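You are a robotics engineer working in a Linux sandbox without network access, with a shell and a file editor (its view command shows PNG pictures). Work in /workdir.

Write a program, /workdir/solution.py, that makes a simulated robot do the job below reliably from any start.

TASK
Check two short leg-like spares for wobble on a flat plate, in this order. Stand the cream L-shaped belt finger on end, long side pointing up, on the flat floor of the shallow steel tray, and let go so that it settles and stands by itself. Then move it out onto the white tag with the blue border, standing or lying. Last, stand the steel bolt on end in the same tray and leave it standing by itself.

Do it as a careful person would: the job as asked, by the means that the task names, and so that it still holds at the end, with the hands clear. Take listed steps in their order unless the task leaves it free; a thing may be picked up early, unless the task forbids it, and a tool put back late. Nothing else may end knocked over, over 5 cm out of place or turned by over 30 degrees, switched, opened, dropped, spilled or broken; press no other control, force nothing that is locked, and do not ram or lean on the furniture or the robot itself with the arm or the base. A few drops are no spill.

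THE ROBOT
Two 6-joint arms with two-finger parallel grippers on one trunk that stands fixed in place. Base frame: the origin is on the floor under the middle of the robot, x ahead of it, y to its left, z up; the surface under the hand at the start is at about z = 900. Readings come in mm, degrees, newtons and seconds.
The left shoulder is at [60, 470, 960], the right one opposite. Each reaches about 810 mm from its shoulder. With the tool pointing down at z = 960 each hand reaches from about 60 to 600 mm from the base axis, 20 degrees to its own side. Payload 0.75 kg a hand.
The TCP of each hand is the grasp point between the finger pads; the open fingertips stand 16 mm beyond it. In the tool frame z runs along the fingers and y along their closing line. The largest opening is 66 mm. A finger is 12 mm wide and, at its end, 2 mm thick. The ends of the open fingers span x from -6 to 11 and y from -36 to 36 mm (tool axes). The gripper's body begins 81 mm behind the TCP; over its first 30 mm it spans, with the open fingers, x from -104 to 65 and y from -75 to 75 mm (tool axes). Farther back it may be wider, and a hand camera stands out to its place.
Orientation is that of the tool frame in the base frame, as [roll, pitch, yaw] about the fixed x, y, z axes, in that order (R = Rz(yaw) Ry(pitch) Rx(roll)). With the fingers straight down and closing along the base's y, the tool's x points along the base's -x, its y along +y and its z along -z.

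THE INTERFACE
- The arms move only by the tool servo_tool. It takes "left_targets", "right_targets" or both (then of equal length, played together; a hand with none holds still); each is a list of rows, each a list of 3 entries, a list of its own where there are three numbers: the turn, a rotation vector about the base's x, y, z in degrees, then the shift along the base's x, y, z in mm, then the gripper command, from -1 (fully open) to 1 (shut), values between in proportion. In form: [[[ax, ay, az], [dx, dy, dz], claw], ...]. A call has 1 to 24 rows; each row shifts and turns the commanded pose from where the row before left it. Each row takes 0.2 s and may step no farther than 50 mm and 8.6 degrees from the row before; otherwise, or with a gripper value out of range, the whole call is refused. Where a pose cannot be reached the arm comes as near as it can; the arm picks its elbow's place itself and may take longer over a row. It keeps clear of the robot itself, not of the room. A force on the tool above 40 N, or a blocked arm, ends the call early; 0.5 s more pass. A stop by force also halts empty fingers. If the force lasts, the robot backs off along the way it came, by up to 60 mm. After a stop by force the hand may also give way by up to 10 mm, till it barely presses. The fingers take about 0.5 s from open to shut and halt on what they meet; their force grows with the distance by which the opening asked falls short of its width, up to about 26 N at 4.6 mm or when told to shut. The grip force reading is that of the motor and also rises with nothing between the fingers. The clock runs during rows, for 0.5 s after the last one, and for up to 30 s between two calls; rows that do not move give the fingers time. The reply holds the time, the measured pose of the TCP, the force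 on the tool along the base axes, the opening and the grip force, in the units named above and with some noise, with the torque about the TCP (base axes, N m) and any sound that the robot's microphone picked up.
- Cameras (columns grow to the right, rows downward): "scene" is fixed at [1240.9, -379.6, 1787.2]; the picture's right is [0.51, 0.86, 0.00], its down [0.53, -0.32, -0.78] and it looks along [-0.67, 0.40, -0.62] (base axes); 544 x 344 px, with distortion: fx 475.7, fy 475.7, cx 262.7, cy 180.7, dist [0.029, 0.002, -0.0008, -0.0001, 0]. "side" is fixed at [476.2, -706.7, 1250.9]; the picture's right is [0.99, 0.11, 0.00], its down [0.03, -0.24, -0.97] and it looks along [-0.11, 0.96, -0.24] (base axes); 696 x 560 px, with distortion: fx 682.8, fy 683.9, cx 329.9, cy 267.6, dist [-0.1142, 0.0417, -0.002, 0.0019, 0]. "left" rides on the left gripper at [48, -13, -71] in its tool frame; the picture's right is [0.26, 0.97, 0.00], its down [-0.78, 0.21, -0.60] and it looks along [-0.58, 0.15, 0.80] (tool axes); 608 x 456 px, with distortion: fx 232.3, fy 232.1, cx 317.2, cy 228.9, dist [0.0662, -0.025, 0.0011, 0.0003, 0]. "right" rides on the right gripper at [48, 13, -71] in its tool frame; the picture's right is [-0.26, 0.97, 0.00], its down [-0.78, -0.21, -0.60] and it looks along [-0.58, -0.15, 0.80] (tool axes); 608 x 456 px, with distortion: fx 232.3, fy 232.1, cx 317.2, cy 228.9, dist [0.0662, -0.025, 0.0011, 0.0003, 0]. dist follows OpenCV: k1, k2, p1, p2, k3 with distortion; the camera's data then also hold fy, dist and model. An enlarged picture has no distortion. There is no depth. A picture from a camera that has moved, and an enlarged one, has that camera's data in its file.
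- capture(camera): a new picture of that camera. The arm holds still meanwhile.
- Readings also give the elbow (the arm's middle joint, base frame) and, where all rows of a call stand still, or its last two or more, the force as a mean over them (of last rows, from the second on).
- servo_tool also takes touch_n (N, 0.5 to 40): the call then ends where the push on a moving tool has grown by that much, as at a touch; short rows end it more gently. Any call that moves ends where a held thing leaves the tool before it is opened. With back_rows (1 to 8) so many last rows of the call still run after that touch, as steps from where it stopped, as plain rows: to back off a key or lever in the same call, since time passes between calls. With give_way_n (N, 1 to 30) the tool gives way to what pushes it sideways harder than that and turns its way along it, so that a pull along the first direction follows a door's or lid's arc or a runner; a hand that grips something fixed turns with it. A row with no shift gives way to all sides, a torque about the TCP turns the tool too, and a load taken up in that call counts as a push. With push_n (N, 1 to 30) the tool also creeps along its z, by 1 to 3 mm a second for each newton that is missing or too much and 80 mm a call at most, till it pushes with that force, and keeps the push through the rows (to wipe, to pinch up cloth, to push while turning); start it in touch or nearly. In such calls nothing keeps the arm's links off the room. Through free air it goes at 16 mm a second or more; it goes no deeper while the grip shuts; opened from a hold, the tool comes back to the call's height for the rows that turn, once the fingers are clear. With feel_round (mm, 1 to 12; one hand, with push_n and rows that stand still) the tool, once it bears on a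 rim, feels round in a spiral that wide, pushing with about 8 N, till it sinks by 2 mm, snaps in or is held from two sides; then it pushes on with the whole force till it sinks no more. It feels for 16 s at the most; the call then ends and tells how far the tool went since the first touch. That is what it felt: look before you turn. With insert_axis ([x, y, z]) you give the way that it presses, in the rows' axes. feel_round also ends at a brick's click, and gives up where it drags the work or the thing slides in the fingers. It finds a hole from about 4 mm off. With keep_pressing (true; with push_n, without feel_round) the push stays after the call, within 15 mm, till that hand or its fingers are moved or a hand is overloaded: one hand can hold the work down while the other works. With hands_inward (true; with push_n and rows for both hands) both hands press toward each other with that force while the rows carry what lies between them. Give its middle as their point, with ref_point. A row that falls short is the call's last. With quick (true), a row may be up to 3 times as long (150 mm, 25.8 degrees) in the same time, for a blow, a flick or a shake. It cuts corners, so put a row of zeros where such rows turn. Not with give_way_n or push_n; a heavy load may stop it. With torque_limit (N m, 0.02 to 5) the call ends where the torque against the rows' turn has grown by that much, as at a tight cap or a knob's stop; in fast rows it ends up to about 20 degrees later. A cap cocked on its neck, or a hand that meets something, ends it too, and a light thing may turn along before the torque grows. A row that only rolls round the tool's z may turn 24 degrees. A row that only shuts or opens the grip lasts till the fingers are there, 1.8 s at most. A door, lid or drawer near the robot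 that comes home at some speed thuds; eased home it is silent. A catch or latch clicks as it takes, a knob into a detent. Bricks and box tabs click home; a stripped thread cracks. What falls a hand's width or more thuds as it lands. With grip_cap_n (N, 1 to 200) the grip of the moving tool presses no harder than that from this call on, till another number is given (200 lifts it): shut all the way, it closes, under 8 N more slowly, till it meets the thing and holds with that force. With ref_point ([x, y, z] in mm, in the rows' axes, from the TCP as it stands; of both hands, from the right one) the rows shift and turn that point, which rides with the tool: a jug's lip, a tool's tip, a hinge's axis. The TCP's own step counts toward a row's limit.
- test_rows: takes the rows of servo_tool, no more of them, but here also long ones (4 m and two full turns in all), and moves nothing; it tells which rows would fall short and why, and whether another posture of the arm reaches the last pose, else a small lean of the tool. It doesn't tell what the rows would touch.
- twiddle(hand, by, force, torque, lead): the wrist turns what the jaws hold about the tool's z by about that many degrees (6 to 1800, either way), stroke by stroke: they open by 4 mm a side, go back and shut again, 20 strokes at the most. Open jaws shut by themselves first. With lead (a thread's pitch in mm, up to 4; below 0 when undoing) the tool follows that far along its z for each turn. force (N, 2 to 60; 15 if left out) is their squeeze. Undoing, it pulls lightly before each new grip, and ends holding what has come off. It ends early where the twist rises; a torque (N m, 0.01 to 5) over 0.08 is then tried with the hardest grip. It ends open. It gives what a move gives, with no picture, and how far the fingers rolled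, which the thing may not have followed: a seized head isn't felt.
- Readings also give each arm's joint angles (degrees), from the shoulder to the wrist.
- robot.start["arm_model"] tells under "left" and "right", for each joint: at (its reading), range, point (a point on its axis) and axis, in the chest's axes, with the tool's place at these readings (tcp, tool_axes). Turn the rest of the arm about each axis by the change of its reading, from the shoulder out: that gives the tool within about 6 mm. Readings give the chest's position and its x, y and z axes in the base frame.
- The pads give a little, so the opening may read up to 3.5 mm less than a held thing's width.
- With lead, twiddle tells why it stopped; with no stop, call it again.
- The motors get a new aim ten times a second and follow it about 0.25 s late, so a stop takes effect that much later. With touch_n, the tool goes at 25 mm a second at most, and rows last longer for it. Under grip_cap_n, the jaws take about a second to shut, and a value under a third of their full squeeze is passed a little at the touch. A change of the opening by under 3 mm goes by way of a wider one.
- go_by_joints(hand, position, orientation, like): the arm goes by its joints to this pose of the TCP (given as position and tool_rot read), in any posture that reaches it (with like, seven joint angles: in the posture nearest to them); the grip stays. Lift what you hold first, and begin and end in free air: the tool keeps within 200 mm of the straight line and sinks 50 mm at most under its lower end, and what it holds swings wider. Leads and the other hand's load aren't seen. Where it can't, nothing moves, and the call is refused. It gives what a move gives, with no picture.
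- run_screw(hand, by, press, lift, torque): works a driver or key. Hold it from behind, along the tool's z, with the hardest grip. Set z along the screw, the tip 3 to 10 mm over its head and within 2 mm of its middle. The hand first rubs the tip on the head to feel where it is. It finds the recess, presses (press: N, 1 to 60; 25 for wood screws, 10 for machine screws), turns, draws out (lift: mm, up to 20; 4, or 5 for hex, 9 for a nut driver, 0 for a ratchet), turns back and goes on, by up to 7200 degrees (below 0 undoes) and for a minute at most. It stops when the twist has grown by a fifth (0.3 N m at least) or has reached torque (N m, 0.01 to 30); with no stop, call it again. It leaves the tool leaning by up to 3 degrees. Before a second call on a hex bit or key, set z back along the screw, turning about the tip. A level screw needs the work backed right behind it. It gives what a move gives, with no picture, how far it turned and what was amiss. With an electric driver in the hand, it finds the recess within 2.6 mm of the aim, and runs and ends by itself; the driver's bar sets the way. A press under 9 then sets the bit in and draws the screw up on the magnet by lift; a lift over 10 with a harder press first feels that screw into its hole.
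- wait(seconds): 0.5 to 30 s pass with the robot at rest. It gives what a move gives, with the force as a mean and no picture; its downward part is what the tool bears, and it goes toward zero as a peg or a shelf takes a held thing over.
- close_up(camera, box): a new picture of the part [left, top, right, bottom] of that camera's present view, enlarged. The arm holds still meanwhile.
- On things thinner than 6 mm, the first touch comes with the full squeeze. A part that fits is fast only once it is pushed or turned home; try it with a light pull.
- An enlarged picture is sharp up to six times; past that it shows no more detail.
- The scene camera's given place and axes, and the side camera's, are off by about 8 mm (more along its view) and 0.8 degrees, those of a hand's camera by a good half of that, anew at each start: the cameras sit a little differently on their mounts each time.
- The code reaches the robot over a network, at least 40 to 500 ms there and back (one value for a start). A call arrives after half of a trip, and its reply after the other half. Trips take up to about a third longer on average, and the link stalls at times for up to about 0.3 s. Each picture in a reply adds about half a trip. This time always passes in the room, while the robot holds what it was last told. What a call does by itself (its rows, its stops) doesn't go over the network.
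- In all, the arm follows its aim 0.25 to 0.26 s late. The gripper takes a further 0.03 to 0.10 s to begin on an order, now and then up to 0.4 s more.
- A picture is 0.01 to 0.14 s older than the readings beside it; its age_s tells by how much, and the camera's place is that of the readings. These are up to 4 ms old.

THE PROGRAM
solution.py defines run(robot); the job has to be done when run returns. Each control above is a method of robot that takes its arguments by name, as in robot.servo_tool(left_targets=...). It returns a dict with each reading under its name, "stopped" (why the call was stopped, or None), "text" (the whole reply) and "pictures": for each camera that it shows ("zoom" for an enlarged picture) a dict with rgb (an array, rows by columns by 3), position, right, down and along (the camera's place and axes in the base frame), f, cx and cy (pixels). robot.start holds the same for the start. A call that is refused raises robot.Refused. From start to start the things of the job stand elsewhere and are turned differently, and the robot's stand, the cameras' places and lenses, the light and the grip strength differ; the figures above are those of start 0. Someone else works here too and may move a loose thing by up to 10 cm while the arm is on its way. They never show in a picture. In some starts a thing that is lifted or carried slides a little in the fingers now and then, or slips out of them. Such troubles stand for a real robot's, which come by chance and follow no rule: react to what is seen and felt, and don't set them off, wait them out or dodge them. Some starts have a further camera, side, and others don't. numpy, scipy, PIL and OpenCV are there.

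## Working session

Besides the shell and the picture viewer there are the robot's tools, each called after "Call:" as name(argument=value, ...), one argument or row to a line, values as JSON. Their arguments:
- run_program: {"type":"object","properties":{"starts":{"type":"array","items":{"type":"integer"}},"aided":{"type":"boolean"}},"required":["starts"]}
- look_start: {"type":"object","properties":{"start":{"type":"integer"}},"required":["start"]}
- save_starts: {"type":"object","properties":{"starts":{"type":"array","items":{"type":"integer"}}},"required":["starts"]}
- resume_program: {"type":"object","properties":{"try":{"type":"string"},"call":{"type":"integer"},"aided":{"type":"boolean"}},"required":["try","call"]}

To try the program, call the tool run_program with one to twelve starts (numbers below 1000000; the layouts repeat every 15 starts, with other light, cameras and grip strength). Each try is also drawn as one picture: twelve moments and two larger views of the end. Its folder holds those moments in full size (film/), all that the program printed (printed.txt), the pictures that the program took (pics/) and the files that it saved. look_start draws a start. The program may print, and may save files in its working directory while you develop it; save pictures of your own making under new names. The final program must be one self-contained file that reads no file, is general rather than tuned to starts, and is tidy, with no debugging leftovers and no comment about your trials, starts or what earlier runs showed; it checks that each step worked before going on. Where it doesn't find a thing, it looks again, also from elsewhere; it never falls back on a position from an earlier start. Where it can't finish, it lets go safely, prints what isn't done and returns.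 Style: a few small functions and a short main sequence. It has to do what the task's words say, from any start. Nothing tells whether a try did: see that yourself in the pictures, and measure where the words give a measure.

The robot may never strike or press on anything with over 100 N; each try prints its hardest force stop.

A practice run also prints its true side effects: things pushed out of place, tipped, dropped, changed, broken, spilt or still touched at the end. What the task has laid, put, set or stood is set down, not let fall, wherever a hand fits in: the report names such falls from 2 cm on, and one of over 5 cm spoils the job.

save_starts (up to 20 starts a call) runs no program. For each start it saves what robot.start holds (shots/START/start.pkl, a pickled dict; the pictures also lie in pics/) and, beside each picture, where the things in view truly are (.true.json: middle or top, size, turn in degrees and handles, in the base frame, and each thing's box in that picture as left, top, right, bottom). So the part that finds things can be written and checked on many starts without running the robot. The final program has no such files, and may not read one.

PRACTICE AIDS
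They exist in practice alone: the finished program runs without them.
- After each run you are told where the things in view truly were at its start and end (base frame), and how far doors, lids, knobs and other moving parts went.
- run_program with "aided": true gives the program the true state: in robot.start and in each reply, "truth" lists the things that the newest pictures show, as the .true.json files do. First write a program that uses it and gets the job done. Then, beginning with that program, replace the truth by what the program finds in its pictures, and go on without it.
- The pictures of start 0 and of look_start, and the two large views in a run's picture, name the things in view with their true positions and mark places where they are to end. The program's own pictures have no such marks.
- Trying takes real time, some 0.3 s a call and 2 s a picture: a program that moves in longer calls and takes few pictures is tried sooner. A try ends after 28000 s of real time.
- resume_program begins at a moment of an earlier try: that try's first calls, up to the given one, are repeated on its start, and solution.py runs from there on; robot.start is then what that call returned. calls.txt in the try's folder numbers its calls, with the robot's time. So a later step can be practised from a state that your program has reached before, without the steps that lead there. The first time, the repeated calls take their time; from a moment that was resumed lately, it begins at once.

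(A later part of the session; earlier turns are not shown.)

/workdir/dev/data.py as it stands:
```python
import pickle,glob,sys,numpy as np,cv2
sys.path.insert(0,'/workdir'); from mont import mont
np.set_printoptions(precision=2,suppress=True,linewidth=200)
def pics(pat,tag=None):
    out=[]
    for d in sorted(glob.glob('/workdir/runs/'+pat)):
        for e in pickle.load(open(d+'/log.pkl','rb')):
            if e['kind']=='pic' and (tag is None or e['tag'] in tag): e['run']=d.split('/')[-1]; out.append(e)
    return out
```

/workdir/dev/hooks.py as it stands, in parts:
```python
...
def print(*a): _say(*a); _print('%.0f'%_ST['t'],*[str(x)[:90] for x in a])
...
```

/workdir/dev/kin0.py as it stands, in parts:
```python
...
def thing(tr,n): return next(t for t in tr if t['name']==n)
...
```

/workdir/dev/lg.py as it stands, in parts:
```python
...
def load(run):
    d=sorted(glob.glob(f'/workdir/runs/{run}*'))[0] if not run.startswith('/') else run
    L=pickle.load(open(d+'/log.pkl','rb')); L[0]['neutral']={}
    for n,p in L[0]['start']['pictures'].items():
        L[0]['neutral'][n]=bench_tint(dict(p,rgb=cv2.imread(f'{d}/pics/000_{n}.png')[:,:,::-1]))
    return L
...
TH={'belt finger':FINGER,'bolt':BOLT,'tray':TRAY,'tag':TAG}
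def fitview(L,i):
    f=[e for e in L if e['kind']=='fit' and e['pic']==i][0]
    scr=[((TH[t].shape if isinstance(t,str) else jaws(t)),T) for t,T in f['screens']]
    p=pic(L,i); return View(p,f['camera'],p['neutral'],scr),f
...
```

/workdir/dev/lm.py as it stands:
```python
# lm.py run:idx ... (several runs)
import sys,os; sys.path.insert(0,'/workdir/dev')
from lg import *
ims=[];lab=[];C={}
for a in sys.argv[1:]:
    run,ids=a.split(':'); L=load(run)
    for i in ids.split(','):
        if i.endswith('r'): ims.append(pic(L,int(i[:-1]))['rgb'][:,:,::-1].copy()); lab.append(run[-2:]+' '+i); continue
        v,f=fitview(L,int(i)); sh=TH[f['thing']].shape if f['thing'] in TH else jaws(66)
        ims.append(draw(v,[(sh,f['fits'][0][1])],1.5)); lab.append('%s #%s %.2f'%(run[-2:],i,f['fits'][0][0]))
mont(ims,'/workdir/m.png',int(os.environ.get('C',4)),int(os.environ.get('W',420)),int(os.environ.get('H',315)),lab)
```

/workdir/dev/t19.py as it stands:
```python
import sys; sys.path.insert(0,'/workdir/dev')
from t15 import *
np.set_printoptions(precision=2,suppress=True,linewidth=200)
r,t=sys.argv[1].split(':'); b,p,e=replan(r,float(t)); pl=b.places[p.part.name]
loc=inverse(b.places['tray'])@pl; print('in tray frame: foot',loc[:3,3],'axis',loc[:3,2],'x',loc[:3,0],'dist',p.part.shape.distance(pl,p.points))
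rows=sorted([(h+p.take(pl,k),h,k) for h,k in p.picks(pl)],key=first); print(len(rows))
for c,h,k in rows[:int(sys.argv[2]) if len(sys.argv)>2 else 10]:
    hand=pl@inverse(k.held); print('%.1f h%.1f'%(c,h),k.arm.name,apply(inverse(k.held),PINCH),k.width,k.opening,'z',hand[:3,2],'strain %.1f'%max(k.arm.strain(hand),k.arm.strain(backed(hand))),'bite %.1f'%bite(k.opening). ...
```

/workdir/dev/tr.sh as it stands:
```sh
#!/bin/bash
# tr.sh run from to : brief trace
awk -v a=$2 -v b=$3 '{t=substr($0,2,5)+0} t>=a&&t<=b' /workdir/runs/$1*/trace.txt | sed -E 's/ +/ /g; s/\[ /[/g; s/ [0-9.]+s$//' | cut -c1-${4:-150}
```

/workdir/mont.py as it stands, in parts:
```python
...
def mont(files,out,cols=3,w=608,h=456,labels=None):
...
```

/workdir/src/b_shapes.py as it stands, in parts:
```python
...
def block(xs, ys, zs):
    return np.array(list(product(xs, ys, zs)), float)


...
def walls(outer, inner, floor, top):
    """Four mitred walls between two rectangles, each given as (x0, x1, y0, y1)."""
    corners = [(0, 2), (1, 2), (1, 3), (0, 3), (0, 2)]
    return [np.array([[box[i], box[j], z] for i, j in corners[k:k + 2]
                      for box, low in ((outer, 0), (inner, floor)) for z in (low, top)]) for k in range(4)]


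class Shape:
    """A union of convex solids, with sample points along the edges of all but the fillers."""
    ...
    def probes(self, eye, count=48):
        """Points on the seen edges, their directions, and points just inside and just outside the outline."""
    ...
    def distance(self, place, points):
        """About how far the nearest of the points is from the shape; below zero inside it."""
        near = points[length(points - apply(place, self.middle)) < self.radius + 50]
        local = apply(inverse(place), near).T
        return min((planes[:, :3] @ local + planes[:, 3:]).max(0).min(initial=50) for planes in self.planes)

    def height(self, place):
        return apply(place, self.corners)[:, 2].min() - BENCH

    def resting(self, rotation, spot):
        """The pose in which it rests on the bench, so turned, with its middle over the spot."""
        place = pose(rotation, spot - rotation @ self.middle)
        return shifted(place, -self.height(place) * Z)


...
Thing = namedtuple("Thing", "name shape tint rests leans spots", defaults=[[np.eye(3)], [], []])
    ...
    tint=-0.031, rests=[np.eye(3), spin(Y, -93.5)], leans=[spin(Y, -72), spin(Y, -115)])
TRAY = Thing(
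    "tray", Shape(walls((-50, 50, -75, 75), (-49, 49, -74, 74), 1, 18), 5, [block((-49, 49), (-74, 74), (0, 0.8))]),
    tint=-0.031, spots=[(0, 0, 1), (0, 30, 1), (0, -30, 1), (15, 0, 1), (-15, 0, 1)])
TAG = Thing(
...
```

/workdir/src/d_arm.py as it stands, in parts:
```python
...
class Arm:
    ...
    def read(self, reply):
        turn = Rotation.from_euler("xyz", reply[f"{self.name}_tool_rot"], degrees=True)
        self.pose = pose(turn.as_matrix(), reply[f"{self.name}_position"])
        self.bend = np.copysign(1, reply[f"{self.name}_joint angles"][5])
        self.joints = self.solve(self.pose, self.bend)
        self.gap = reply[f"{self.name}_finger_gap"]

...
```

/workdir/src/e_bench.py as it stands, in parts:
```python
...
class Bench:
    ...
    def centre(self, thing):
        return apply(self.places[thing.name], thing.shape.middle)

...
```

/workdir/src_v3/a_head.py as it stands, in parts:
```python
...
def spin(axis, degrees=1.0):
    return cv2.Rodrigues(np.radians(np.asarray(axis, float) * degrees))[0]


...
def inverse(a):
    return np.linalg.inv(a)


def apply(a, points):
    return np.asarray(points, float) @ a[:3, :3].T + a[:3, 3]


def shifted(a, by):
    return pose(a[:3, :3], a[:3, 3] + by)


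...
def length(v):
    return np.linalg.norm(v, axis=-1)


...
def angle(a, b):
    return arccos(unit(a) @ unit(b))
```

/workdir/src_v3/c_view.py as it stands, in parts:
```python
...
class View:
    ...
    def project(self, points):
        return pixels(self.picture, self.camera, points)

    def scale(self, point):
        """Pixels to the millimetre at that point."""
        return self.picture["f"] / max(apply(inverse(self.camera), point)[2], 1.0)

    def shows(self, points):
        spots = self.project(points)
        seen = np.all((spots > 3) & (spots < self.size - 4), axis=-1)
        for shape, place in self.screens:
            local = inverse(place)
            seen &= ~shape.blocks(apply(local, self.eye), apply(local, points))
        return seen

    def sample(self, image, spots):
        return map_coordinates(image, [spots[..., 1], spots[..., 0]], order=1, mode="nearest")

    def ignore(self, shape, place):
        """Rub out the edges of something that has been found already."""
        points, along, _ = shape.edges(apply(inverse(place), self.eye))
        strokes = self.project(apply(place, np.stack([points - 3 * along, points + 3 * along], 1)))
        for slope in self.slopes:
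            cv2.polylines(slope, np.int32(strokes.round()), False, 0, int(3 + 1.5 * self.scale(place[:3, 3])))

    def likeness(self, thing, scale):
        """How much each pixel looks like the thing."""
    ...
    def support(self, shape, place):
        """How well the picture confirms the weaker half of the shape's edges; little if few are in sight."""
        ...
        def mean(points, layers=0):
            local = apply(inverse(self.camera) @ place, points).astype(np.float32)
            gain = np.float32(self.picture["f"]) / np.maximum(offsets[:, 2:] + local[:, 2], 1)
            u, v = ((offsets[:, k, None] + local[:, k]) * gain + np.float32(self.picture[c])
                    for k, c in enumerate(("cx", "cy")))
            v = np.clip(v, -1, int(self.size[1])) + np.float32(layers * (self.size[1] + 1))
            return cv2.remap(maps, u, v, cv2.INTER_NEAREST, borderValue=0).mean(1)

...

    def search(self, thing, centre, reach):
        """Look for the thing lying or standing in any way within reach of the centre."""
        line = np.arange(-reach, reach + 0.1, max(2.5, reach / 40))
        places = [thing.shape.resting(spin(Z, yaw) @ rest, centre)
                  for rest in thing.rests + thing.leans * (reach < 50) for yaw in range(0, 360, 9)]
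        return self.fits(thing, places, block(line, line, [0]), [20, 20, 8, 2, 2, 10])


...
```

View /workdir/m.png

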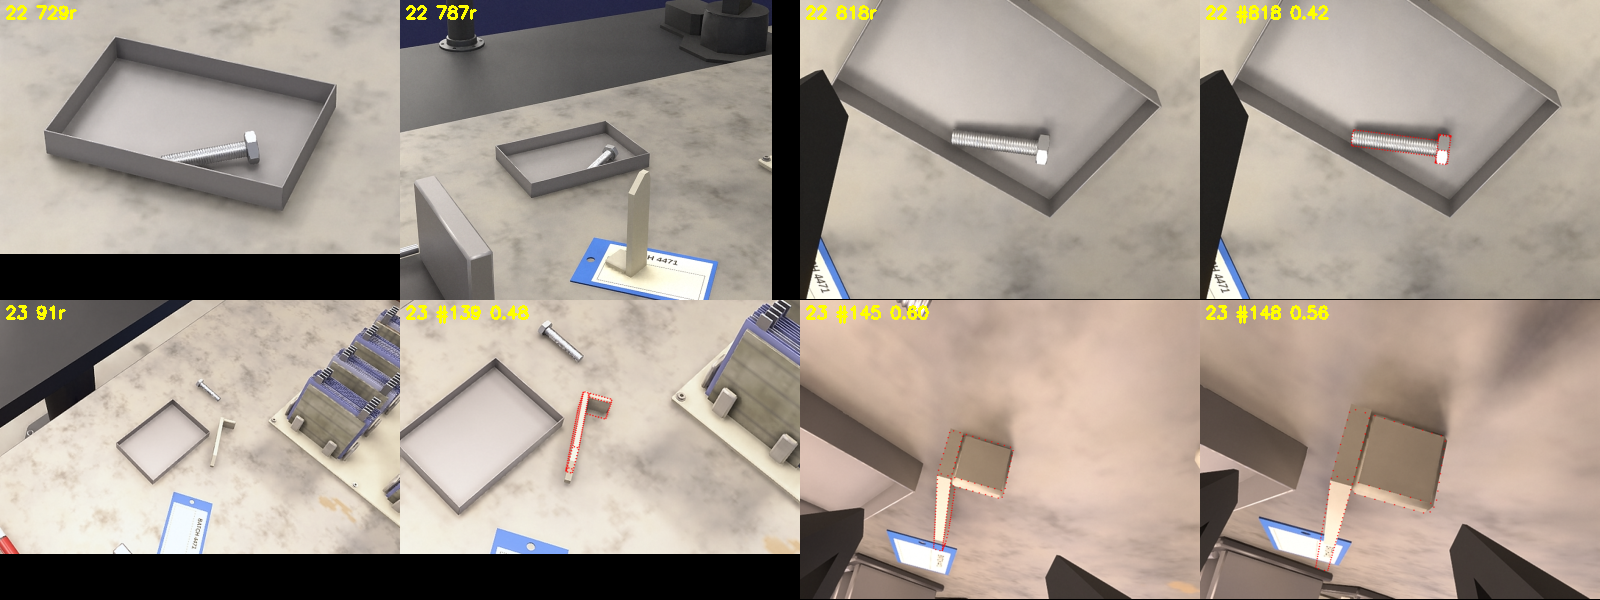

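```bash
cd /workdir && timeout 200 python dev/t19.py 017_start123:127 8; cat dev/vis.py | head -30
cat > dev/t20.py <<'E'
import sys; sys.path.insert(0,'/workdir/dev')
from lg import *
def parts(v,thing,place):
    sh=thing.shape; lk=v.likeness(thing,v.scale(apply(place,sh.middle)))
    pr=[apply(place,p) for p in sh.probes(apply(inverse(place),v.eye))[2:]]
    al=[v.sample(lk,v.project(p[v.shows(p)])) for p in pr]
    return 'sup %.2f in %.2f out %.2f scale %.1f'%(v.support(sh,place),al[0].mean(),al[1].mean(),v.scale(apply(place,sh.middle))),lk
if __name__=='__main__':
  ims=[]
  for a in sys.argv[1:]:
    run,ids=a.split(':'); L=load(run)
    for i in map(int,ids.split(',')):
        v,f=fitview(L,i); th=TH[f['thing']]; s,lk=parts(v,th,f['fits'][0][1]); print(run,i,'%.2f'%f['fits'][0][0],s)
        c=v.project(apply(f['fits'][0][1],th.shape.middle)).astype(int); r=int(45*v.scale(apply(f['fits'][0][1],th.shape.middle)))
        crop=lambda im:cv2.getRectSubPix(im,(2*r,2*r),tuple(map(float,c)))
        ims+=[crop(v.picture['rgb'][:,:,::-1].copy()),cv2.cvtColor(crop(np.uint8(lk*255)),cv2.COLOR_GRAY2BGR)]
  mont(ims,'/workdir/m.png',8,200,200,['']*len(ims))
E
python dev/t20.py 017_start122:729,787,818,982,1185,757
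```

```text
in tray frame: foot [ -44.06 -110.61   13.49] axis [-0.53  0.85 -0.01] x [-0.85 -0.53 -0.01] dist 13.5854357052051
328
33.2 h14.5 left [ 3.    0.97 25.98] 6 16 z [ 0.34 -0.6  -0.72] strain 7.2 bite 5.1 body 8
39.8 h7.4 right [19.97  1.07  3.  ] 6 28 z [ 0.55  0.35 -0.76] strain 15.7 bite 7.9 body 5
42.9 h9.5 left [ 3.    1.13 25.98] 6 28 z [ 0.34 -0.6  -0.72] strain 7.3 bite 0.5 body 8
45.1 h12.4 right [19.97  0.94  3.  ] 6 16 z [ 0.55  0.35 -0.76] strain 15.7 bite 7.8 body 5
inf h2.5 left [ 3.    1.26 55.97] 6 28 z [-0.44  0.7  -0.57] strain inf bite 0.5 body 4
inf h2.5 right [ 3.    1.26 55.97] 6 28 z [-0.44  0.7  -0.57] strain inf bite 0.5 body 4
inf h2.5 left [ 3.    1.77 55.96] 6 28 z [-0.37  0.58 -0.73] strain inf bite 6.2 body 9
inf h2.5 right [ 3.    1.77 55.96] 6 28 z [-0.37  0.58 -0.73] strain inf bite 6.2 body 9
import sys; sys.path.insert(0,'/workdir/dev')
from data import *
import time,json
for _f in ('a_head','b_shapes','c_view'): exec(open(f'/workdir/src/{_f}.py').read())
def mkview(p,screens=()):
    if 'dist' in p:
        K=np.array([[p['f'],0,p['cx']],[0,p['fy'],p['cy']],[0,0,1]]); K2=K.copy(); K2[1,1]=p['f']
        p=dict(p,rgb=cv2.undistort(p['rgb'],K,np.array(p['dist']),None,K2))
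    return View(p,camera_pose(p),0,screens)
def draw(v,items,up=1,crop=None):
    im=cv2.resize(v.picture['rgb'][:,:,::-1],None,fx=up,fy=up,interpolation=cv2.INTER_CUBIC); allp=[]
    for k,(sh,T) in enumerate(items):
        P,_,_=sh.edges(apply(inverse(T),v.eye)); P=apply(T,P); s=v.shows(P); uv=(v.project(P)+.5)*up-.5
        for (u,w),ok in zip(uv,s):
            if abs(u)<5000 and abs(w)<5000: cv2.circle(im,(int(u*16),int(w*16)),14,[(0,0,255),(0,200,0),(255,0,255),(0,160,255)][k%4] if ok else (255,128,0),-1,cv2.LINE_AA,4)
        allp.append(uv[s])
    if crop:
        a=np.vstack(allp); lo=np.maximum(a.min(0)-crop,0).astype(int); hi=(a.max(0)+crop).astype(int); im=im[lo[1]:hi[1],lo[0]:hi[0]]
    return im
NAMES={'belt finger':'spare belt finger','bolt':'bolt','tray':'weighing tray','tag':'batch tag'}
def truth0(run):
    s=int(run.split('start')[-1])%15; d={}
    for f in glob.glob(f'/workdir/shots/{s}/pics/*.true.json'):
        for t in json.load(open(f))['things']: d[t['name']]=t
    return d
017_start122 729 0.31 sup 0.46 in 0.51 out 0.19 scale 2.4
017_start122 787 0.25 sup 0.46 in 0.53 out 0.26 scale 1.7
017_start122 818 0.42 sup 0.59 in 0.68 out 0.35 scale 2.6
017_start122 982 0.44 sup 0.61 in 0.67 out 0.35 scale 2.5
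017_start122 1185 0.46 sup 0.65 in 0.48 out 0.22 scale 4.0
017_start122 757 0.43 sup 0.57 in 0.48 out 0.12 scale 2.3
```

```bash
cd /workdir && for r in runs/017*; do echo "== ${r#runs/}"; awk '/PICK/{ if(line) print line; s=$0; gsub(/ +/," ",s); sub(/hand \[.*/,"",s); sub(/belt finger/,"fin",s); line=substr(s,1,72) " |"; on=1; next}
 on&&/fit #/&&!/jaws/&&!/tray/&&!/ tag /{for(i=1;i<=NF;i++) if($i=="reach") line=line " " $(i+2)}
 on&&/ grip 0 /{for(i=1;i<=NF;i++) if($i=="gap") line=line " gap" $(i+1)}
 on&&/GOAL|Setback/{ if(/Setback/){s=$0; sub(/.*Setback: /,"",s); line=line " " substr(s,1,40)}; on=0}
 END{print line}' $r/trace.txt | grep -v "at \[ *[0-9.]* *-\?[01]\.[0-9]* *\(5[5-6]\|4[34]\)\.[0-9]* *\] w[0-9]* o\(46\|28\|32\) take [0-9] | 0\.[5-9][0-9] 0\.[5-9][0-9] gap[0-9.]* 0\.[4-9][0-9]$"; done
```

```text
== 017_start120
[ 14.4] PICK fin left pitch -54 at [13.3 0. 56.2] w24 o46 take 6  | 0.53 0.63 gap23.0 0.67 0.67
[113.5] PICK fin left pitch -54 at [11.9 -0. 55.3] w24 o46 take 1  | 0.64 0.67 gap22.6 0.68 0.68
[177.5] PICK fin left pitch 120 at [13.3 0. 56.2] w24 o46 take 5  | 0.63 0.64 gap23.0 0.45 0.47
[257.5] PICK fin left pitch 66 at [11.9 -0. 56.2] w24 o46 take 1  | 0.59 0.67 gap22.6 0.66 0.66
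[314.1] PICK fin right pitch -88 at [20. -0. 3.] w6 o28 take 5  | 0.64 0.75 gap5.1 0.81 0.81
[404.8] PICK fin right pitch 66 at [11.7 -0. 55.7] w24 o46 take 2  | 0.68 0.65 gap23.0 0.67 0.67
[469.7] PICK fin left pitch 66 at [11.6 0. 56.2] w24 o34 take 3  | 0.65 0.72 gap22.6 0.71 0.71
[543.7] PICK fin left pitch 54 at [ 3. -0. 56.] w24 o46 take 0  | 0.62 0.67 gap22.6 0.70 0.70
[604.8] PICK bolt left pitch 105 at [ 6.3 -0. 43.7] w10 o32 take 0  | 0.46 0.51 gap8.2 0.49 0.49
[694.8] PICK bolt left pitch 60 at [ 7.5 0. 43.5] w10 o32 take 0  | 0.65 0.74 gap8.2 the left arm was stopped: stopped in row
[743.6] PICK bolt left pitch 60 at [ 7.3 0. 43.5] w10 o32 take 0  | 0.62 0.72 gap8.2 the left arm was stopped: stopped in row
[790.2] PICK bolt left pitch 60 at [ 7.2 -0. 43.5] w10 o32 take 0  | 0.65 0.74 gap8.2 0.66 0.66
== 017_start122
[ 13.6] PICK fin right pitch 66 at [12.6 -0. 56.1] w24 o46 take 1  | 0.68 0.73 gap23.1 0.75 0.75
[ 98.3] PICK fin right pitch 105 at [ 3. 0. 56.] w24 o46 take 2  | 0.60 0.79 gap22.3 0.49 0.78
[181.9] PICK fin right pitch 60 at [12.3 -0. 56.1] w24 o46 take 0  | 0.69 0.67 the right arm was stopped: stopped in ro
[248.7] PICK fin right pitch -80 at [20. 0. 3.] w6 o28 take 2  | 0.69 0.73 gap5.1 0.78 0.75
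[335.0] PICK fin right pitch 66 at [13. -0. 56.] w24 o46 take 1  | 0.63 0.67 gap23.1 0.74 0.74
[397.5] PICK fin right pitch 36 at [ 3. 0. 56.] w24 o46 take 0  | 0.52 0.48 gap23.2 0.65 0.58
[456.9] PICK fin right pitch 48 at [ 3. 0. 56.] w24 o46 take 0  | 0.60 0.70 gap23.2 0.83 0.82
[517.8] PICK bolt left pitch 120 at [ 7.1 -0. 43.7] w10 o32 take 0  | 0.58 0.61 gap8.5 0.54 0.54
[598.8] PICK bolt right pitch 60 at [ 7. -0. 43.3] w10 o32 take 1  | 0.70 0.71 gap8.5 0.69 0.68
[765.5] PICK bolt right pitch 135 at [ 3.5 -0. 42.4] w10 o32 take 2  | 0.35 the bolt is not where it was seen.
[893.5] PICK bolt right pitch -120 at [ 7. 0. 43.6] w10 o32 take 2  | 0.52 0.57 gap8.5 0.70 0.67
[968.0] PICK bolt right pitch 66 at [10. -2.1 43. ] w10 o32 take 1  | 0.70 0.79 gap8.4 0.72 0.72
[1352.4] PICK bolt right pitch 48 at [ 2.8 1.2 21.1] w10 o32 take 6  | 0.28 the bolt is not where it was seen.
[1418.3] PICK bolt right pitch 48 at [ 3.7 1.6 21.3] w10 o32 take 6  | 0.33 the bolt is not where it was seen.
[1484.9] PICK bolt right pitch 48 at [ 2.1 0.9 20.9] w10 o32 take 6  | 0.16 the bolt is not where it was seen.
[1560.1] PICK bolt right pitch 48 at [ 4. 1.8 21.3] w10 o32 take 8  | 0.59 0.53 gap16.2 the jaws did not close on the bolt as pl
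== 017_start123
[ 14.6] PICK fin right pitch 105 at [12.3 -0. 56.2] w24 o46 take 0  | 0.06 the belt finger is not where it was seen
[ 61.5] PICK fin right pitch 66 at [12.6 -0. 56.1] w24 o46 take 0  | 0.64 0.68 gap23.0 0.72 0.72
[195.5] PICK fin left pitch 120 at [ 3. -0. 26.] w6 o16 take 14  | 0.60 0.56 gap0.0 the left arm was stopped: stopped in row
== 017_start125
[ 15.4] PICK fin right pitch 66 at [11.4 -0. 56.2] w24 o46 take 0  | 0.63 0.69 gap23.0 0.68 0.68
[101.0] PICK fin right pitch 105 at [12.2 0. 56.2] w24 o46 take 0  | 0.63 0.75 gap23.0 0.74 0.74
[181.9] PICK fin right pitch 66 at [12. -0. 56.2] w24 o46 take 0  | 0.68 0.67 gap23.0 0.62 0.61
[246.7] PICK fin right pitch 120 at [11.4 0. 76.2] w24 o46 take 0  | 0.73 0.63 gap23.0 0.74 0.71
[321.9] PICK fin right pitch 66 at [11.7 0. 55.7] w24 o46 take 4  | 0.70 0.71 gap23.0 0.73 0.73
[462.1] PICK fin right pitch 66 at [11.1 0. 56.3] w24 o46 take 0  | 0.66 0.63 gap23.0 0.74 0.75
[541.7] PICK fin right pitch 36 at [ 3. -0. 56.] w24 o46 take 0  | 0.71 0.64 gap23.0 0.75 0.75
[604.1] PICK bolt left pitch 135 at [ 8.3 -0. 43.5] w10 o32 take 3  | 0.64 0.54 gap8.2 0.48 0.48
[712.4] PICK bolt right pitch 60 at [ 7.4 0. 43.5] w10 o32 take 1  | 0.68 0.72 gap8.2 0.67 0.67
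[785.7] PICK bolt right pitch 60 at [ 7.6 0. 43.4] w10 o32 take 1  | 0.66 0.70 gap8.2 0.54 0.55
[970.0] PICK bolt right pitch 66 at [10.3 2.2 43.2] w10 o32 take 3  | 0.70 0.73 gap8.5 0.54 0.53
== 017_start128
[ 14.0] PICK fin right pitch 66 at [12.1 0. 55.7] w24 o46 take 2  | 0.64 0.71 gap23.2 0.68 0.67
[104.2] PICK fin right pitch 120 at [13.6 0. 26.3] w24 o46 take 15  | 0.68 0.72 gap23.0 0.75 0.75
[189.9] PICK fin right pitch 66 at [11.8 -0. 55.7] w24 o46 take 3  | 0.69 0.69 gap23.2 0.64 0.64
[257.7] PICK fin right pitch 48 at [ 3. -0. 56.] w24 o46 take 0  | 0.74 0.73 gap23.0 0.67 0.68
[334.5] PICK bolt right pitch 135 at [ 8.2 0. 43.5] w10 o32 take 4  | 0.66 0.65 gap8.4 0.60 0.59
[400.3] PICK bolt left pitch -60 at [ 8.4 -0. 43.3] w10 o32 take 9  | 0.73 0.77 gap8.4 0.73 0.73
[486.3] PICK bolt right pitch 60 at [ 7.3 -0. 43.4] w10 o32 take 3  | 0.67 0.68 gap8.4 the bolt has slipped out of the hand.
[533.1] PICK bolt right pitch 60 at [ 7.4 -0. 43.4] w10 o32 take 2  | 0.64 0.70 gap8.4 0.64 0.60
== 017_start131
[ 13.5] PICK fin left pitch 60 at [11.7 -0. 56.2] w24 o46 take 6  | 0.73 0.68 gap23.0 0.76 0.76
[ 97.7] PICK fin left pitch -105 at [ 5.6 -0. 26.8] w24 o46 take 1  | 0.64 0.72 gap23.0 0.73 0.72
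[201.0] PICK fin right pitch -54 at [12.4 -0. 56.3] w24 o46 take 0  | 0.63 0.57 gap23.0 0.43 0.58
[269.0] PICK fin left pitch 48 at [20. 0. 3.] w6 o28 take 2  | 0.77 0.85 gap4.9 0.74 0.74
[363.7] PICK fin left pitch -48 at [12.8 0. 56.3] w24 o46 take 11  | 0.61 0.58 gap23.0 0.68 0.68
[423.9] PICK fin left pitch -105 at [12.7 -0. 56. ] w24 o46 take 0  | 0.66 0.70 gap23.0 0.66 0.66
[498.8] PICK fin left pitch -48 at [12.8 -0. 56.3] w24 o46 take 1  | 0.65 0.67 gap22.8 0.67 0.67
[569.1] PICK fin left pitch 48 at [ 3. 0. 56.] w24 o46 take 0  | 0.67 0.78 gap23.0 0.78 0.77
[635.6] PICK bolt left pitch 105 at [ 6.8 -0. 43.5] w10 o32 take 0  | 0.47 0.55 gap8.6 the left arm was stopped: stopped in row
[684.2] PICK bolt left pitch -105 at [ 6.1 0. 43.6] w10 o32 take 1  | 0.66 0.62 gap8.6 0.69 0.69
[762.6] PICK bolt left pitch 60 at [ 7.2 -0. 43.5] w10 o32 take 0  | 0.61 0.60 gap8.4 0.68 0.68
[889.2] PICK bolt left pitch -120 at [-0. -0. 20.] w10 o32 take 5  | 0.24 the bolt is not where it was seen.
[918.0] PICK bolt left pitch 48 at [ 0. -0. 20.] w10 o32 take 4  | 0.47 0.52 gap8.6 0.57 0.57
```

```bash
cd /workdir && cat > dev/slip.py <<'E'
import sys,pickle,glob,numpy as np
np.set_printoptions(precision=1,suppress=True,linewidth=200)
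for d in sorted(glob.glob('/workdir/runs/'+sys.argv[1])):
    try: L=[e for e in pickle.load(open(d+'/log.pkl','rb')) if e['kind']=='servo_tool']
    except FileNotFoundError: continue
    for i,e in enumerate(L):
        s=e['reply'].get('stopped')
        if s and (len(sys.argv)<3 or sys.argv[2] in s):
            h='left' if 'left_targets' in e['args'] else 'right'
            print(d[-12:],s[:60])
            for f in L[i-2:i+1]:
                r=f['reply']; print('   %.1f'%f['t'],len(f['args'].get(h+'_targets',[])),'rows',np.array(r[h+'_position']),'F',np.array(r[h+'_contact_force']),'gap',r[h+'_finger_gap'],'gf',r[h+'_gripper_force'])
E
python dev/slip.py '017*' | cut -c1-150
```

```text
017_start120 stopped in row 1 (left hand): the held thing left the tool; 
   723.6 1 rows [408.2 246.8 917.9] F [ 0.5 -0.1  4.8] gap 8.2 gf 33.2
   725.6 7 rows [406.6 250.1 950.9] F [ 0.7  1.7 -9.6] gap 0.0 gf 26.0
   726.4 4 rows [406.3 249.5 951.5] F [-0.7  0.  -0.6] gap 0.0 gf 26.1
017_start120 stopped in row 1 (left hand): the held thing left the tool; 
   769.5 1 rows [402.9 246.6 918.2] F [ 0.8 -3.2  8.3] gap 8.2 gf 32.7
   771.7 8 rows [400.1 249.1 951.6] F [  1.4   0.9 -11. ] gap 0.0 gf 26.1
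   772.5 4 rows [400.7 248.5 952.6] F [-0.1 -1.  -0.1] gap 0.0 gf 25.7
017_start122 stopped in row 1 (right hand): the force on the tool passed 
   207.2 7 rows [ 422.  -246.9  916.9] F [ 1.8  3.7 10. ] gap 46.4 gf 0.4
   209.1 7 rows [ 421.9 -247.   916.9] F [-3.   1.1 11.4] gap 46.4 gf 0.2
   210.0 1 rows [ 421.7 -248.4  916.7] F [-3.7 -2.7  0.1] gap 26.8 gf 0.0
017_start122 stopped in row 3 (right hand): the held thing left the tool;
   381.7 1 rows [ 501.1 -100.9 1006.4] F [ 0.  -2.3  0.7] gap 15.4 gf 19.6
   384.5 0 rows [ 501.1 -100.9 1007.5] F [ 1.5 -0.1  1.5] gap 14.8 gf 20.0
   385.7 3 rows [ 499.7 -101.3 1013.5] F [-1.2 -2.7  0.1] gap 0.0 gf 15.9
017_start123 stopped in row 4 (left hand): the force on the tool passed i
   223.5 1 rows [546.9 -21.4 940.1] F [-11.6  11.5  26.4] gap 4.1 gf 0.2
   224.5 1 rows [552.  -16.9 940.1] F [-9.2 11.9 26.2] gap 23.5 gf 0.0
   225.9 13 rows [551.2 -15.9 941.2] F [-16.4  14.8  -3.1] gap 24.2 gf 0.1
017_start128 stopped in row 2 (right hand): the held thing left the tool;
   373.8 3 rows [491.1   1.8 953.2] F [17.8 29.   1.1] gap 8.4 gf 25.0
   384.4 24 rows [430.1  -2.1 957.5] F [11.2 14.1  4.9] gap 0.0 gf 19.3
   385.3 21 rows [429.7  -1.8 956.5] F [1.8 1.8 1.1] gap 0.0 gf 19.3
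017_start128 stopped in row 1 (right hand): the held thing left the tool;
   513.4 0 rows [ 196.1  553.9 1153.3] F [2.6 1.  0.9] gap 65.9 gf 0.1
   515.7 0 rows [ 196.   553.9 1153.3] F [1.9 1.5 1.4] gap 65.9 gf 0.2
   516.5 3 rows [ 196.   553.9 1153.3] F [ 1.2 -0.9  2.7] gap 65.9 gf 0.1
017_start131 stopped in row 3 (left hand): the held thing left the tool; 
   669.1 1 rows [437.2 248.2 918.4] F [ 1.  -1.3  5.6] gap 8.6 gf 25.0
   671.3 8 rows [435.5 247.4 954.8] F [ 1.4 -1.  -9.7] gap 0.0 gf 19.6
   672.3 5 rows [436.5 247.3 955.4] F [ 0.   0.7 -0.4] gap 0.0 gf 19.6
```

```bash
cd /workdir && dev/tr.sh 017_start120 694 835 130 | grep "PICK\|touch\|held\|spot\|grip" | head -24; grep -h -A14 "PICK bolt" runs/017*/trace.txt | grep " held" | sed -E 's/ +/ /g; s/.*held//; s/side.*//' | awk '{printf "%s;", $0}' | cut -c1-1500
```

```text
[694.8] PICK bolt left pitch 60 at [7.5 0. 43.5] w10 o32 take 0 hand [404.2 249.6 916.9] z[0.54 0.15 -0.83] x[0.8 0.2 0.56]
[709.7] spot bolt moved [5.1 0.2 -0.8] [-1.4 -0.2 1.1]
[713.2] spot bolt moved [-0.7 -2.4 0.7] [-1.9 -0.2 1. ]
[722.5] touch [408.2 246.3 918.2] above lowest 16.3
[723.6] grip 0 gap 8.2 [408.2 246.8 917.9]
[726.4] Setback: the left arm was stopped: stopped in row 1 (left hand): the held thing left the tool; the commanded pose is now t
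[728.6] grip 4 gap 3.9 [406.4 249.7 951.4]
[729.6] grip 24 gap 24.2 [406.3 249.6 951.4]
[743.6] PICK bolt left pitch 60 at [7.3 0. 43.5] w10 o32 take 0 hand [396.5 248.5 916.7] z[0.54 0.15 -0.83] x[0.8 0.22 0.56]
[758.1] spot bolt moved [4.8 -0.5 -0.3] [-0.3 -1. 1.4]
[761.5] spot bolt moved [-0.3 -1.9 -0.7] [-1.9 0.1 0.9]
[768.5] touch [402.6 246. 918.5] above lowest 17.8
[769.5] grip 0 gap 8.2 [402.9 246.6 918.2]
[772.5] Setback: the left arm was stopped: stopped in row 1 (left hand): the held thing left the tool; the commanded pose is now t
[774.7] grip 4 gap 3.9 [400.6 248.6 952.5]
[776.1] grip 24 gap 24.2 [400.5 248.6 952.4]
[790.2] PICK bolt left pitch 60 at [7.2 -0. 43.5] w10 o32 take 0 hand [387.6 247.8 916.8] z[0.53 0.16 -0.83] x[0.8 0.22 0.55]
[805.1] spot bolt moved [4.8 0.1 0.6] [-0.7 -0.8 0.9]
[808.6] spot bolt moved [0.2 -2.4 -2.2] [-1.7 -1. 0.5]
[815.5] touch [393.1 246.6 918.7] above lowest 18.8
[816.6] grip 0 gap 8.2 [393.7 247.5 918.4]
[818.8] held [10.6 0.6 42. ] pitch 61.0 side -1.3 gap 8.2
 [ 7.5 -0.2 44.1] pitch 105.2 ; thing left the tool; the commanded pose is now the measured one.; thing left the tool; the commanded pose is now the measured one.; [10.6 0.6 42. ] pitch 61.0 ; [ 7.8 -0.1 42.3] pitch 120.4 ; [ 8.7 -0.7 41.5] pitch 60.7 ; [ 4.3 -0.3 43.5] pitch -115.5 ; [11.3 -2.6 42.9] pitch 66.3 ; [ 7.3 -0.6 45.3] pitch 135.3 ; [ 8.5 -0.5 45.5] pitch 56.6 ; [ 9.8 -1. 44.6] pitch 63.1 ; [ 9.3 1.5 46. ] pitch 64.4 ; [ 7.7 -0.1 45.3] pitch 135.6 ; [ 6.5 -0.1 43.9] pitch -60.8 ; [ 5.6 0.2 43.9] pitch 57.6 ; thing left the tool; the commanded pose is now the measured one.; [ 8.3 -0.6 43.1] pitch -108.2 ; [ 8.1 0.2 41.8] pitch 62.5 ; [-1.2 0.1 21.7] pitch 47.7 ;
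```

```bash
cd /workdir && a=$(grep -B1 "bolt is not where" runs/017_start122/trace.txt | grep -o "#[0-9]*" | tr -d '#' | paste -sd,); b=$(grep -B1 "bolt is not where" runs/017_start131/trace.txt | grep -o "#[0-9]*" | tr -d '#' | paste -sd,); c=$(grep -B60 "did not close" runs/017_start122/trace.txt | grep "bolt reach 14" | grep -o "#[0-9]*" | tr -d '#' | paste -sd,);  d=$(grep -B9 "^\[889.2\] PICK" runs/017_start131/trace.txt | grep "bolt reach 30" | tail -1 | grep -o "#[0-9]*" | tr -d '#'); e=$(grep -B9 "^\[765.5\] PICK" runs/017_start122/trace.txt | grep "bolt reach 30" | tail -1 | grep -o "#[0-9]*" | tr -d '#'); echo $a $b $c $d $e; C=4 W=400 H=300 python dev/lm.py 017_start122:$e,$a,$c 017_start131:$d,$b
```

```text
534,1121,1191,1263 567 1337 560 527
```

View /workdir/m.png

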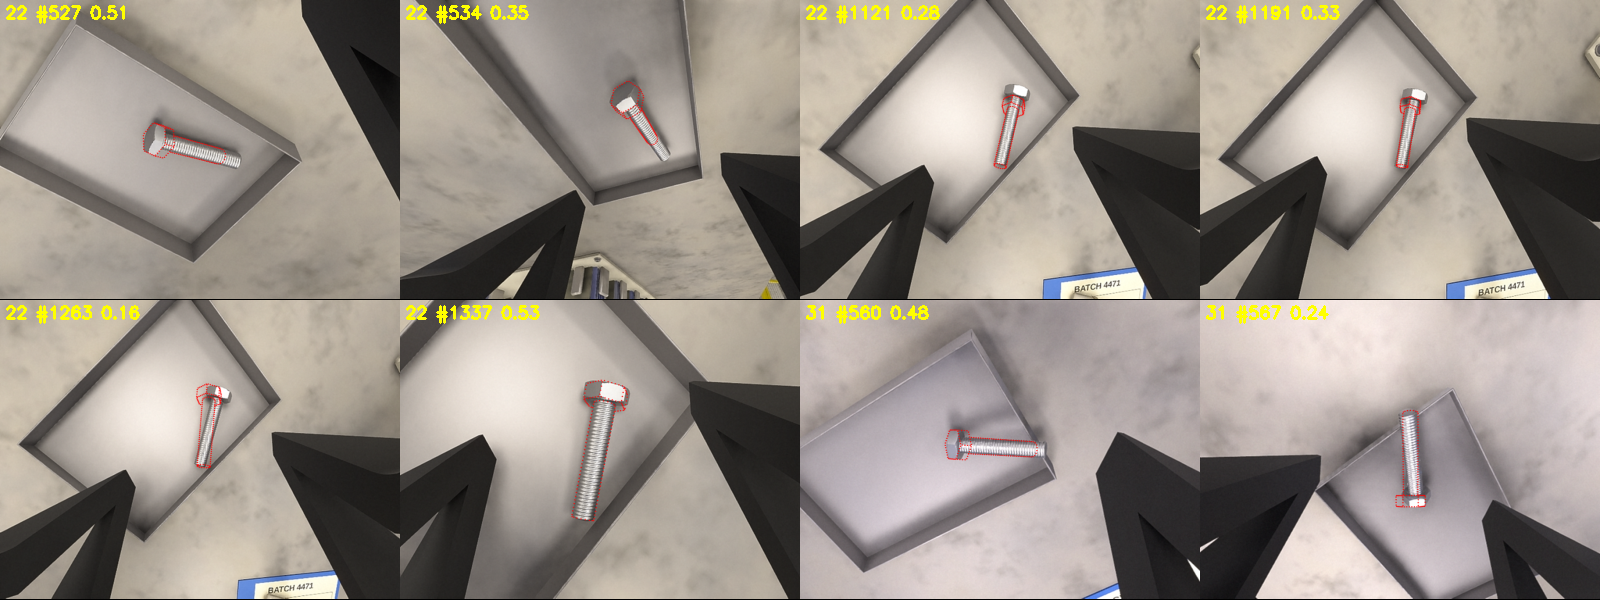

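```bash
cd /workdir && python - <<'E'
def sub(f,a,b):
    s=open(f).read(); assert s.count(a)==1,(f,a,s.count(a)); open(f,'w').write(s.replace(a,b))
sub('src/b_shapes.py','''TRAY = Thing(
    "tray", Shape(walls((-50, 50, -75, 75), (-49, 49, -74, 74), 1, 18), 5, [block((-49, 49), (-74, 74), (0, 0.8))]),
''','''SIDES = walls((-50, 50, -75, 75), (-49, 49, -74, 74), 1, 18)
RIM = Shape(SIDES, 2)
TRAY = Thing(
    "tray", Shape(SIDES, 5, [block((-49, 49), (-74, 74), (0, 0.8))]),
''')
sub('src/c_view.py','''    def search(self, thing, centre, reach):
        """Look for the thing lying or standing in any way within reach of the centre."""
        line = np.arange(-reach, reach + 0.1, max(2.5, reach / 40))
        places = [thing.shape.resting(spin(Z, yaw) @ rest, centre)
                  for rest in thing.rests + thing.leans * (reach < 50) for yaw in range(0, 360, 9)]
        return self.fits(thing, places, block(line, line, [0]), [20, 20, 8, 2, 2, 10])
''','''    def search(self, thing, ways, centre, reach, play=2):
        """Look for the thing on the bench within reach of the centre, tilted to within some play of those ways."""
        shape, line = thing.shape, np.arange(-reach, reach + 0.1, max(2.5, reach / 40))
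        places = [shape.resting(spin(Z, yaw) @ way, centre) for way in ways for yaw in range(0, 360, 9)]
        fits = self.fits(thing, places, block(line, line, [0]), [20, 20, 8, play, play, 10])
        rays = [apply(place, shape.middle) - self.eye for _, place in fits]
        return [(score, shifted(place, -ray * shape.height(place) / ray[2])) for (score, place), ray in zip(fits, rays)]
''')
E
cat > dev/t21.py <<'E'
# near searches for parts by the tray: flat against leaning, with the walls as a screen
import sys; sys.path.insert(0,'/workdir/dev')
from lg import *
np.set_printoptions(precision=2,suppress=True,linewidth=200)
for run in sys.argv[1:]:
    L=load(run); tray=None; last=None; n=0
    for f in [e for e in L if e['kind']=='fit']:
        if f['thing']=='tray' and f['shifts'] is None and f['fits'][0][0]>.46: tray=f['fits'][0][1]; traycam=L[f['pic']]['args']['camera']
        if f['thing'] in('bolt','belt finger') and f['shifts'] is None and f['reach']<50 and tray is not None and f['fits'][0][0]>.25:
            th=TH[f['thing']]; old=f['fits'][0][1]; c=apply(f['places'][0],th.shape.middle); mid=apply(old,th.shape.middle); cam=L[f['pic']]['args']['camera']
            loc=apply(inverse(tray),mid)
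            if np.any(np.abs(loc[:2])>[80,105]) or old[2,2]>.9 or length((mid-c)[:2])>20 or cam!=traycam: continue
            key=(cam,tuple((mid[:2]/12).round()))
            if key==last or n>13: continue
            last=key; n+=1
            v,_=fitview(L,f['pic']); v.ignore(TRAY.shape,tray); v.screens.append((RIM,tray))
            a=v.search(th,th.rests,c,30)[0]; b=v.search(th,th.leans,c,30,4)[0]; rim=apply(tray,RIM.points[RIM.points[:,2]>17])
            print(run[-3:],'%4d'%f['t'],'#%4d'%f['pic'],cam[:5].ljust(5),th.name[:4],loc[:2].round(),'old %.2f p%3.0f'%(f['fits'][0][0],90-angle(old[:3,2],Z)),'| flat %.2f p%3.0f d%4.1f'%(a[0],90-angle(a[1][:3,2],Z),th.shape.distance(a[1],apply(tray,RIM.points))),'| lean %.2f p%3.0f d%4.1f'%(b[0],90-angle(b[1][:3,2],Z),th.shape.distance(b[1],rim)),flush=True)
E
(timeout 550 python dev/t21.py 017_start122 017_start120 015_start60 015_start63 > /tmp/a.txt 2>&1 & timeout 550 python dev/t21.py 017_start131 017_start125 017_start128 017_start123 015_start66 015_start68 > /tmp/b.txt 2>&1; wait); cat /tmp/a.txt /tmp/b.txt
```

```text
122   98 #  75 scene belt [-36. -32.] old 0.68 p 16 | flat 0.46 p  6 d 6.8 | lean 0.66 p 15 d14.0
122   98 #  77 scene belt [-32. -31.] old 0.67 p 15 | flat 0.47 p  6 d 6.9 | lean 0.66 p 15 d14.0
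122  670 # 426 scene bolt [11. 36.] old 0.26 p-25 | flat 0.37 p -5 d11.0 | lean 0.26 p-26 d10.8
122  670 # 430 scene bolt [15. 37.] old 0.26 p 19 | flat 0.34 p -5 d11.0 | lean 0.25 p 19 d24.4
122  670 # 494 side  bolt [-15.  23.] old 0.44 p -5 | flat 0.42 p -5 d25.4 | lean 0.38 p 23 d20.1
122  754 # 527 right bolt [-16.  21.] old 0.51 p-25 | flat 0.57 p -4 d16.0 | lean 0.50 p-25 d17.3
122  789 # 546 scene bolt [13. 37.] old 0.27 p 19 | flat 0.35 p -4 d11.4 | lean 0.28 p 19 d24.0
122  789 # 604 side  bolt [ 16. -23.] old 0.44 p -5 | flat 0.42 p -5 d25.2 | lean 0.36 p 19 d19.8
122  882 # 643 right bolt [-16.  26.] old 0.58 p -4 | flat 0.58 p -4 d16.2 | lean 0.46 p-25 d17.9
122 1034 # 729 scene bolt [-44. -28.] old 0.31 p -6 | flat 0.30 p -6 d 4.4 | lean 0.22 p-32 d 1.8
122 1120 # 818 right bolt [-29. -23.] old 0.42 p -4 | flat 0.42 p -4 d 0.5 | lean 0.33 p-26 d14.6
122 1165 # 858 left  bolt [26. 23.] old 0.30 p -6 | flat 0.30 p -6 d 7.5 | lean 0.30 p-23 d 5.9
122 1165 # 862 left  bolt [20. 36.] old 0.31 p-25 | flat 0.30 p -6 d 7.6 | lean 0.31 p-23 d 5.6
122 1198 # 895 scene bolt [-44. -28.] old 0.32 p -6 | flat 0.30 p -6 d 4.1 | lean 0.21 p 16 d 4.8
120  314 # 202 scene belt [ 42. -34.] old 0.74 p 19 | flat 0.45 p  0 d-0.4 | lean 0.76 p 20 d-1.0
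120  469 # 286 scene belt [-17. -13.] old 0.73 p  1 | flat 0.73 p  1 d10.9 | lean 0.71 p  2 d10.9
t60  172 #  93 scene belt [-63. -24.] old 0.71 p 17 | flat 0.41 p -2 d-0.9 | lean 0.74 p 17 d-2.4
t63  129 #  87 scene belt [-36. -12.] old 0.71 p 15 | flat 0.46 p  2 d 5.3 | lean 0.72 p 15 d 0.7
t63  158 # 108 scene belt [-37. -14.] old 0.71 p 18 | flat 0.46 p  2 d 5.1 | lean 0.71 p 18 d 3.5
t63  167 # 115 scene belt [35. 11.] old 0.71 p 15 | flat 0.46 p -0 d 3.7 | lean 0.71 p 15 d 1.0
131   97 #  76 scene belt [38. -5.] old 0.72 p 17 | flat 0.36 p-17 d 6.4 | lean 0.72 p 17 d 3.0
131  818 # 495 scene bolt [ 8. 61.] old 0.34 p 17 | flat 0.23 p -2 d 1.8 | lean 0.34 p 16 d 5.3
131  877 # 560 left  bolt [14. 53.] old 0.48 p-23 | flat 0.38 p -0 d 1.5 | lean 0.50 p-20 d 8.3
131  918 # 575 scene bolt [ -9. -60.] old 0.30 p 17 | flat 0.23 p -3 d 1.7 | lean 0.32 p 17 d 5.7
131  918 # 603 side  bolt [30. 61.] old 0.48 p 18 | flat 0.22 p -2 d 0.5 | lean 0.48 p 18 d 5.0
125  101 #  70 scene belt [-10.  13.] old 0.65 p  1 | flat 0.65 p  1 d-0.5 | lean 0.64 p -0 d-0.5
125  246 # 151 scene belt [ 72. -27.] old 0.50 p-12 | flat 0.44 p -1 d-2.9 | lean 0.60 p-12 d 2.3
125  860 # 511 scene bolt [ 6. 34.] old 0.28 p 19 | flat 0.32 p -4 d 7.6 | lean 0.33 p-15 d17.5
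125  860 # 515 scene bolt [15. 28.] old 0.27 p -3 | flat 0.27 p -3 d 2.7 | lean 0.26 p 15 d11.2
125  860 # 519 scene bolt [10. 28.] old 0.32 p -4 | flat 0.32 p -4 d 7.6 | lean 0.29 p-20 d18.5
125  860 # 579 side  bolt [-19. -63.] old 0.35 p 19 | flat 0.47 p -7 d 1.9 | lean 0.34 p 21 d-4.0
125  957 # 598 right bolt [ 9. 30.] old 0.58 p -4 | flat 0.58 p -4 d 8.7 | lean 0.50 p 18 d11.3
t66  156 # 105 scene belt [-28.  38.] old 0.63 p 15 | flat 0.50 p  6 d 5.1 | lean 0.60 p 11 d-1.0
t66  544 # 362 side  bolt [-62.  49.] old 0.37 p 21 | flat 0.58 p -4 d 8.6 | lean 0.39 p 18 d-0.8
t68  606 # 380 right bolt [62. -3.] old 0.64 p -5 | flat 0.70 p -5 d 5.3 | lean 0.55 p-29 d 6.1
```

```bash
cd /workdir && python dev/t20.py 017_start131:567,560,603 017_start122:643,729,818 017_start125:598 017_start120:$(grep -A12 "PICK bolt" runs/017_start120/trace.txt | grep "bolt reach 45" | head -1 | grep -o "#[0-9]*" | tr -d '#')
python - <<'E'
import re,glob,numpy as np
E=[]
for f in glob.glob('/workdir/runs/01[457]*/trace.txt'):
    L=open(f).read().split('\n')
    for i,l in enumerate(L[:-1]):
        if ' glide' in l and (' touch' in L[i+1] or ' grip 0' in L[i+1]) and 'DROP' not in ''.join(L[i-2:i+2]):
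            e=np.array(re.search(r'err \[(.*?)\]',l).group(1).split(),float); E.append((*e,' touch' in L[i+1]))
E=np.array(E); print(len(E),'z err pct',np.percentile(E[:,2],[0,1,50,99,100]),'xy',np.percentile(np.hypot(E[:,0],E[:,1]),[50,90,99,100])); print(np.sort(E[:,2])[-6:])
E
```

```text
017_start131 567 0.24 sup 0.37 in 0.51 out 0.25 scale 2.4
017_start131 560 0.48 sup 0.61 in 0.56 out 0.17 scale 2.5
017_start131 603 0.48 sup 0.72 in 0.44 out 0.18 scale 4.5
017_start122 643 0.58 sup 0.67 in 0.69 out 0.23 scale 2.5
017_start122 729 0.31 sup 0.46 in 0.51 out 0.19 scale 2.4
017_start122 818 0.42 sup 0.59 in 0.68 out 0.35 scale 2.6
017_start125 598 0.58 sup 0.67 in 0.70 out 0.23 scale 2.5
017_start120 391 0.46 sup 0.52 in 0.58 out 0.08 scale 2.9
223 z err pct [-10.5    -4.634   0.2     3.8    22.   ] xy [1.3453624  2.43719764 3.32697302 4.9578221 ]
[ 3.2  3.5  3.8  3.8  3.9 22. ]
```

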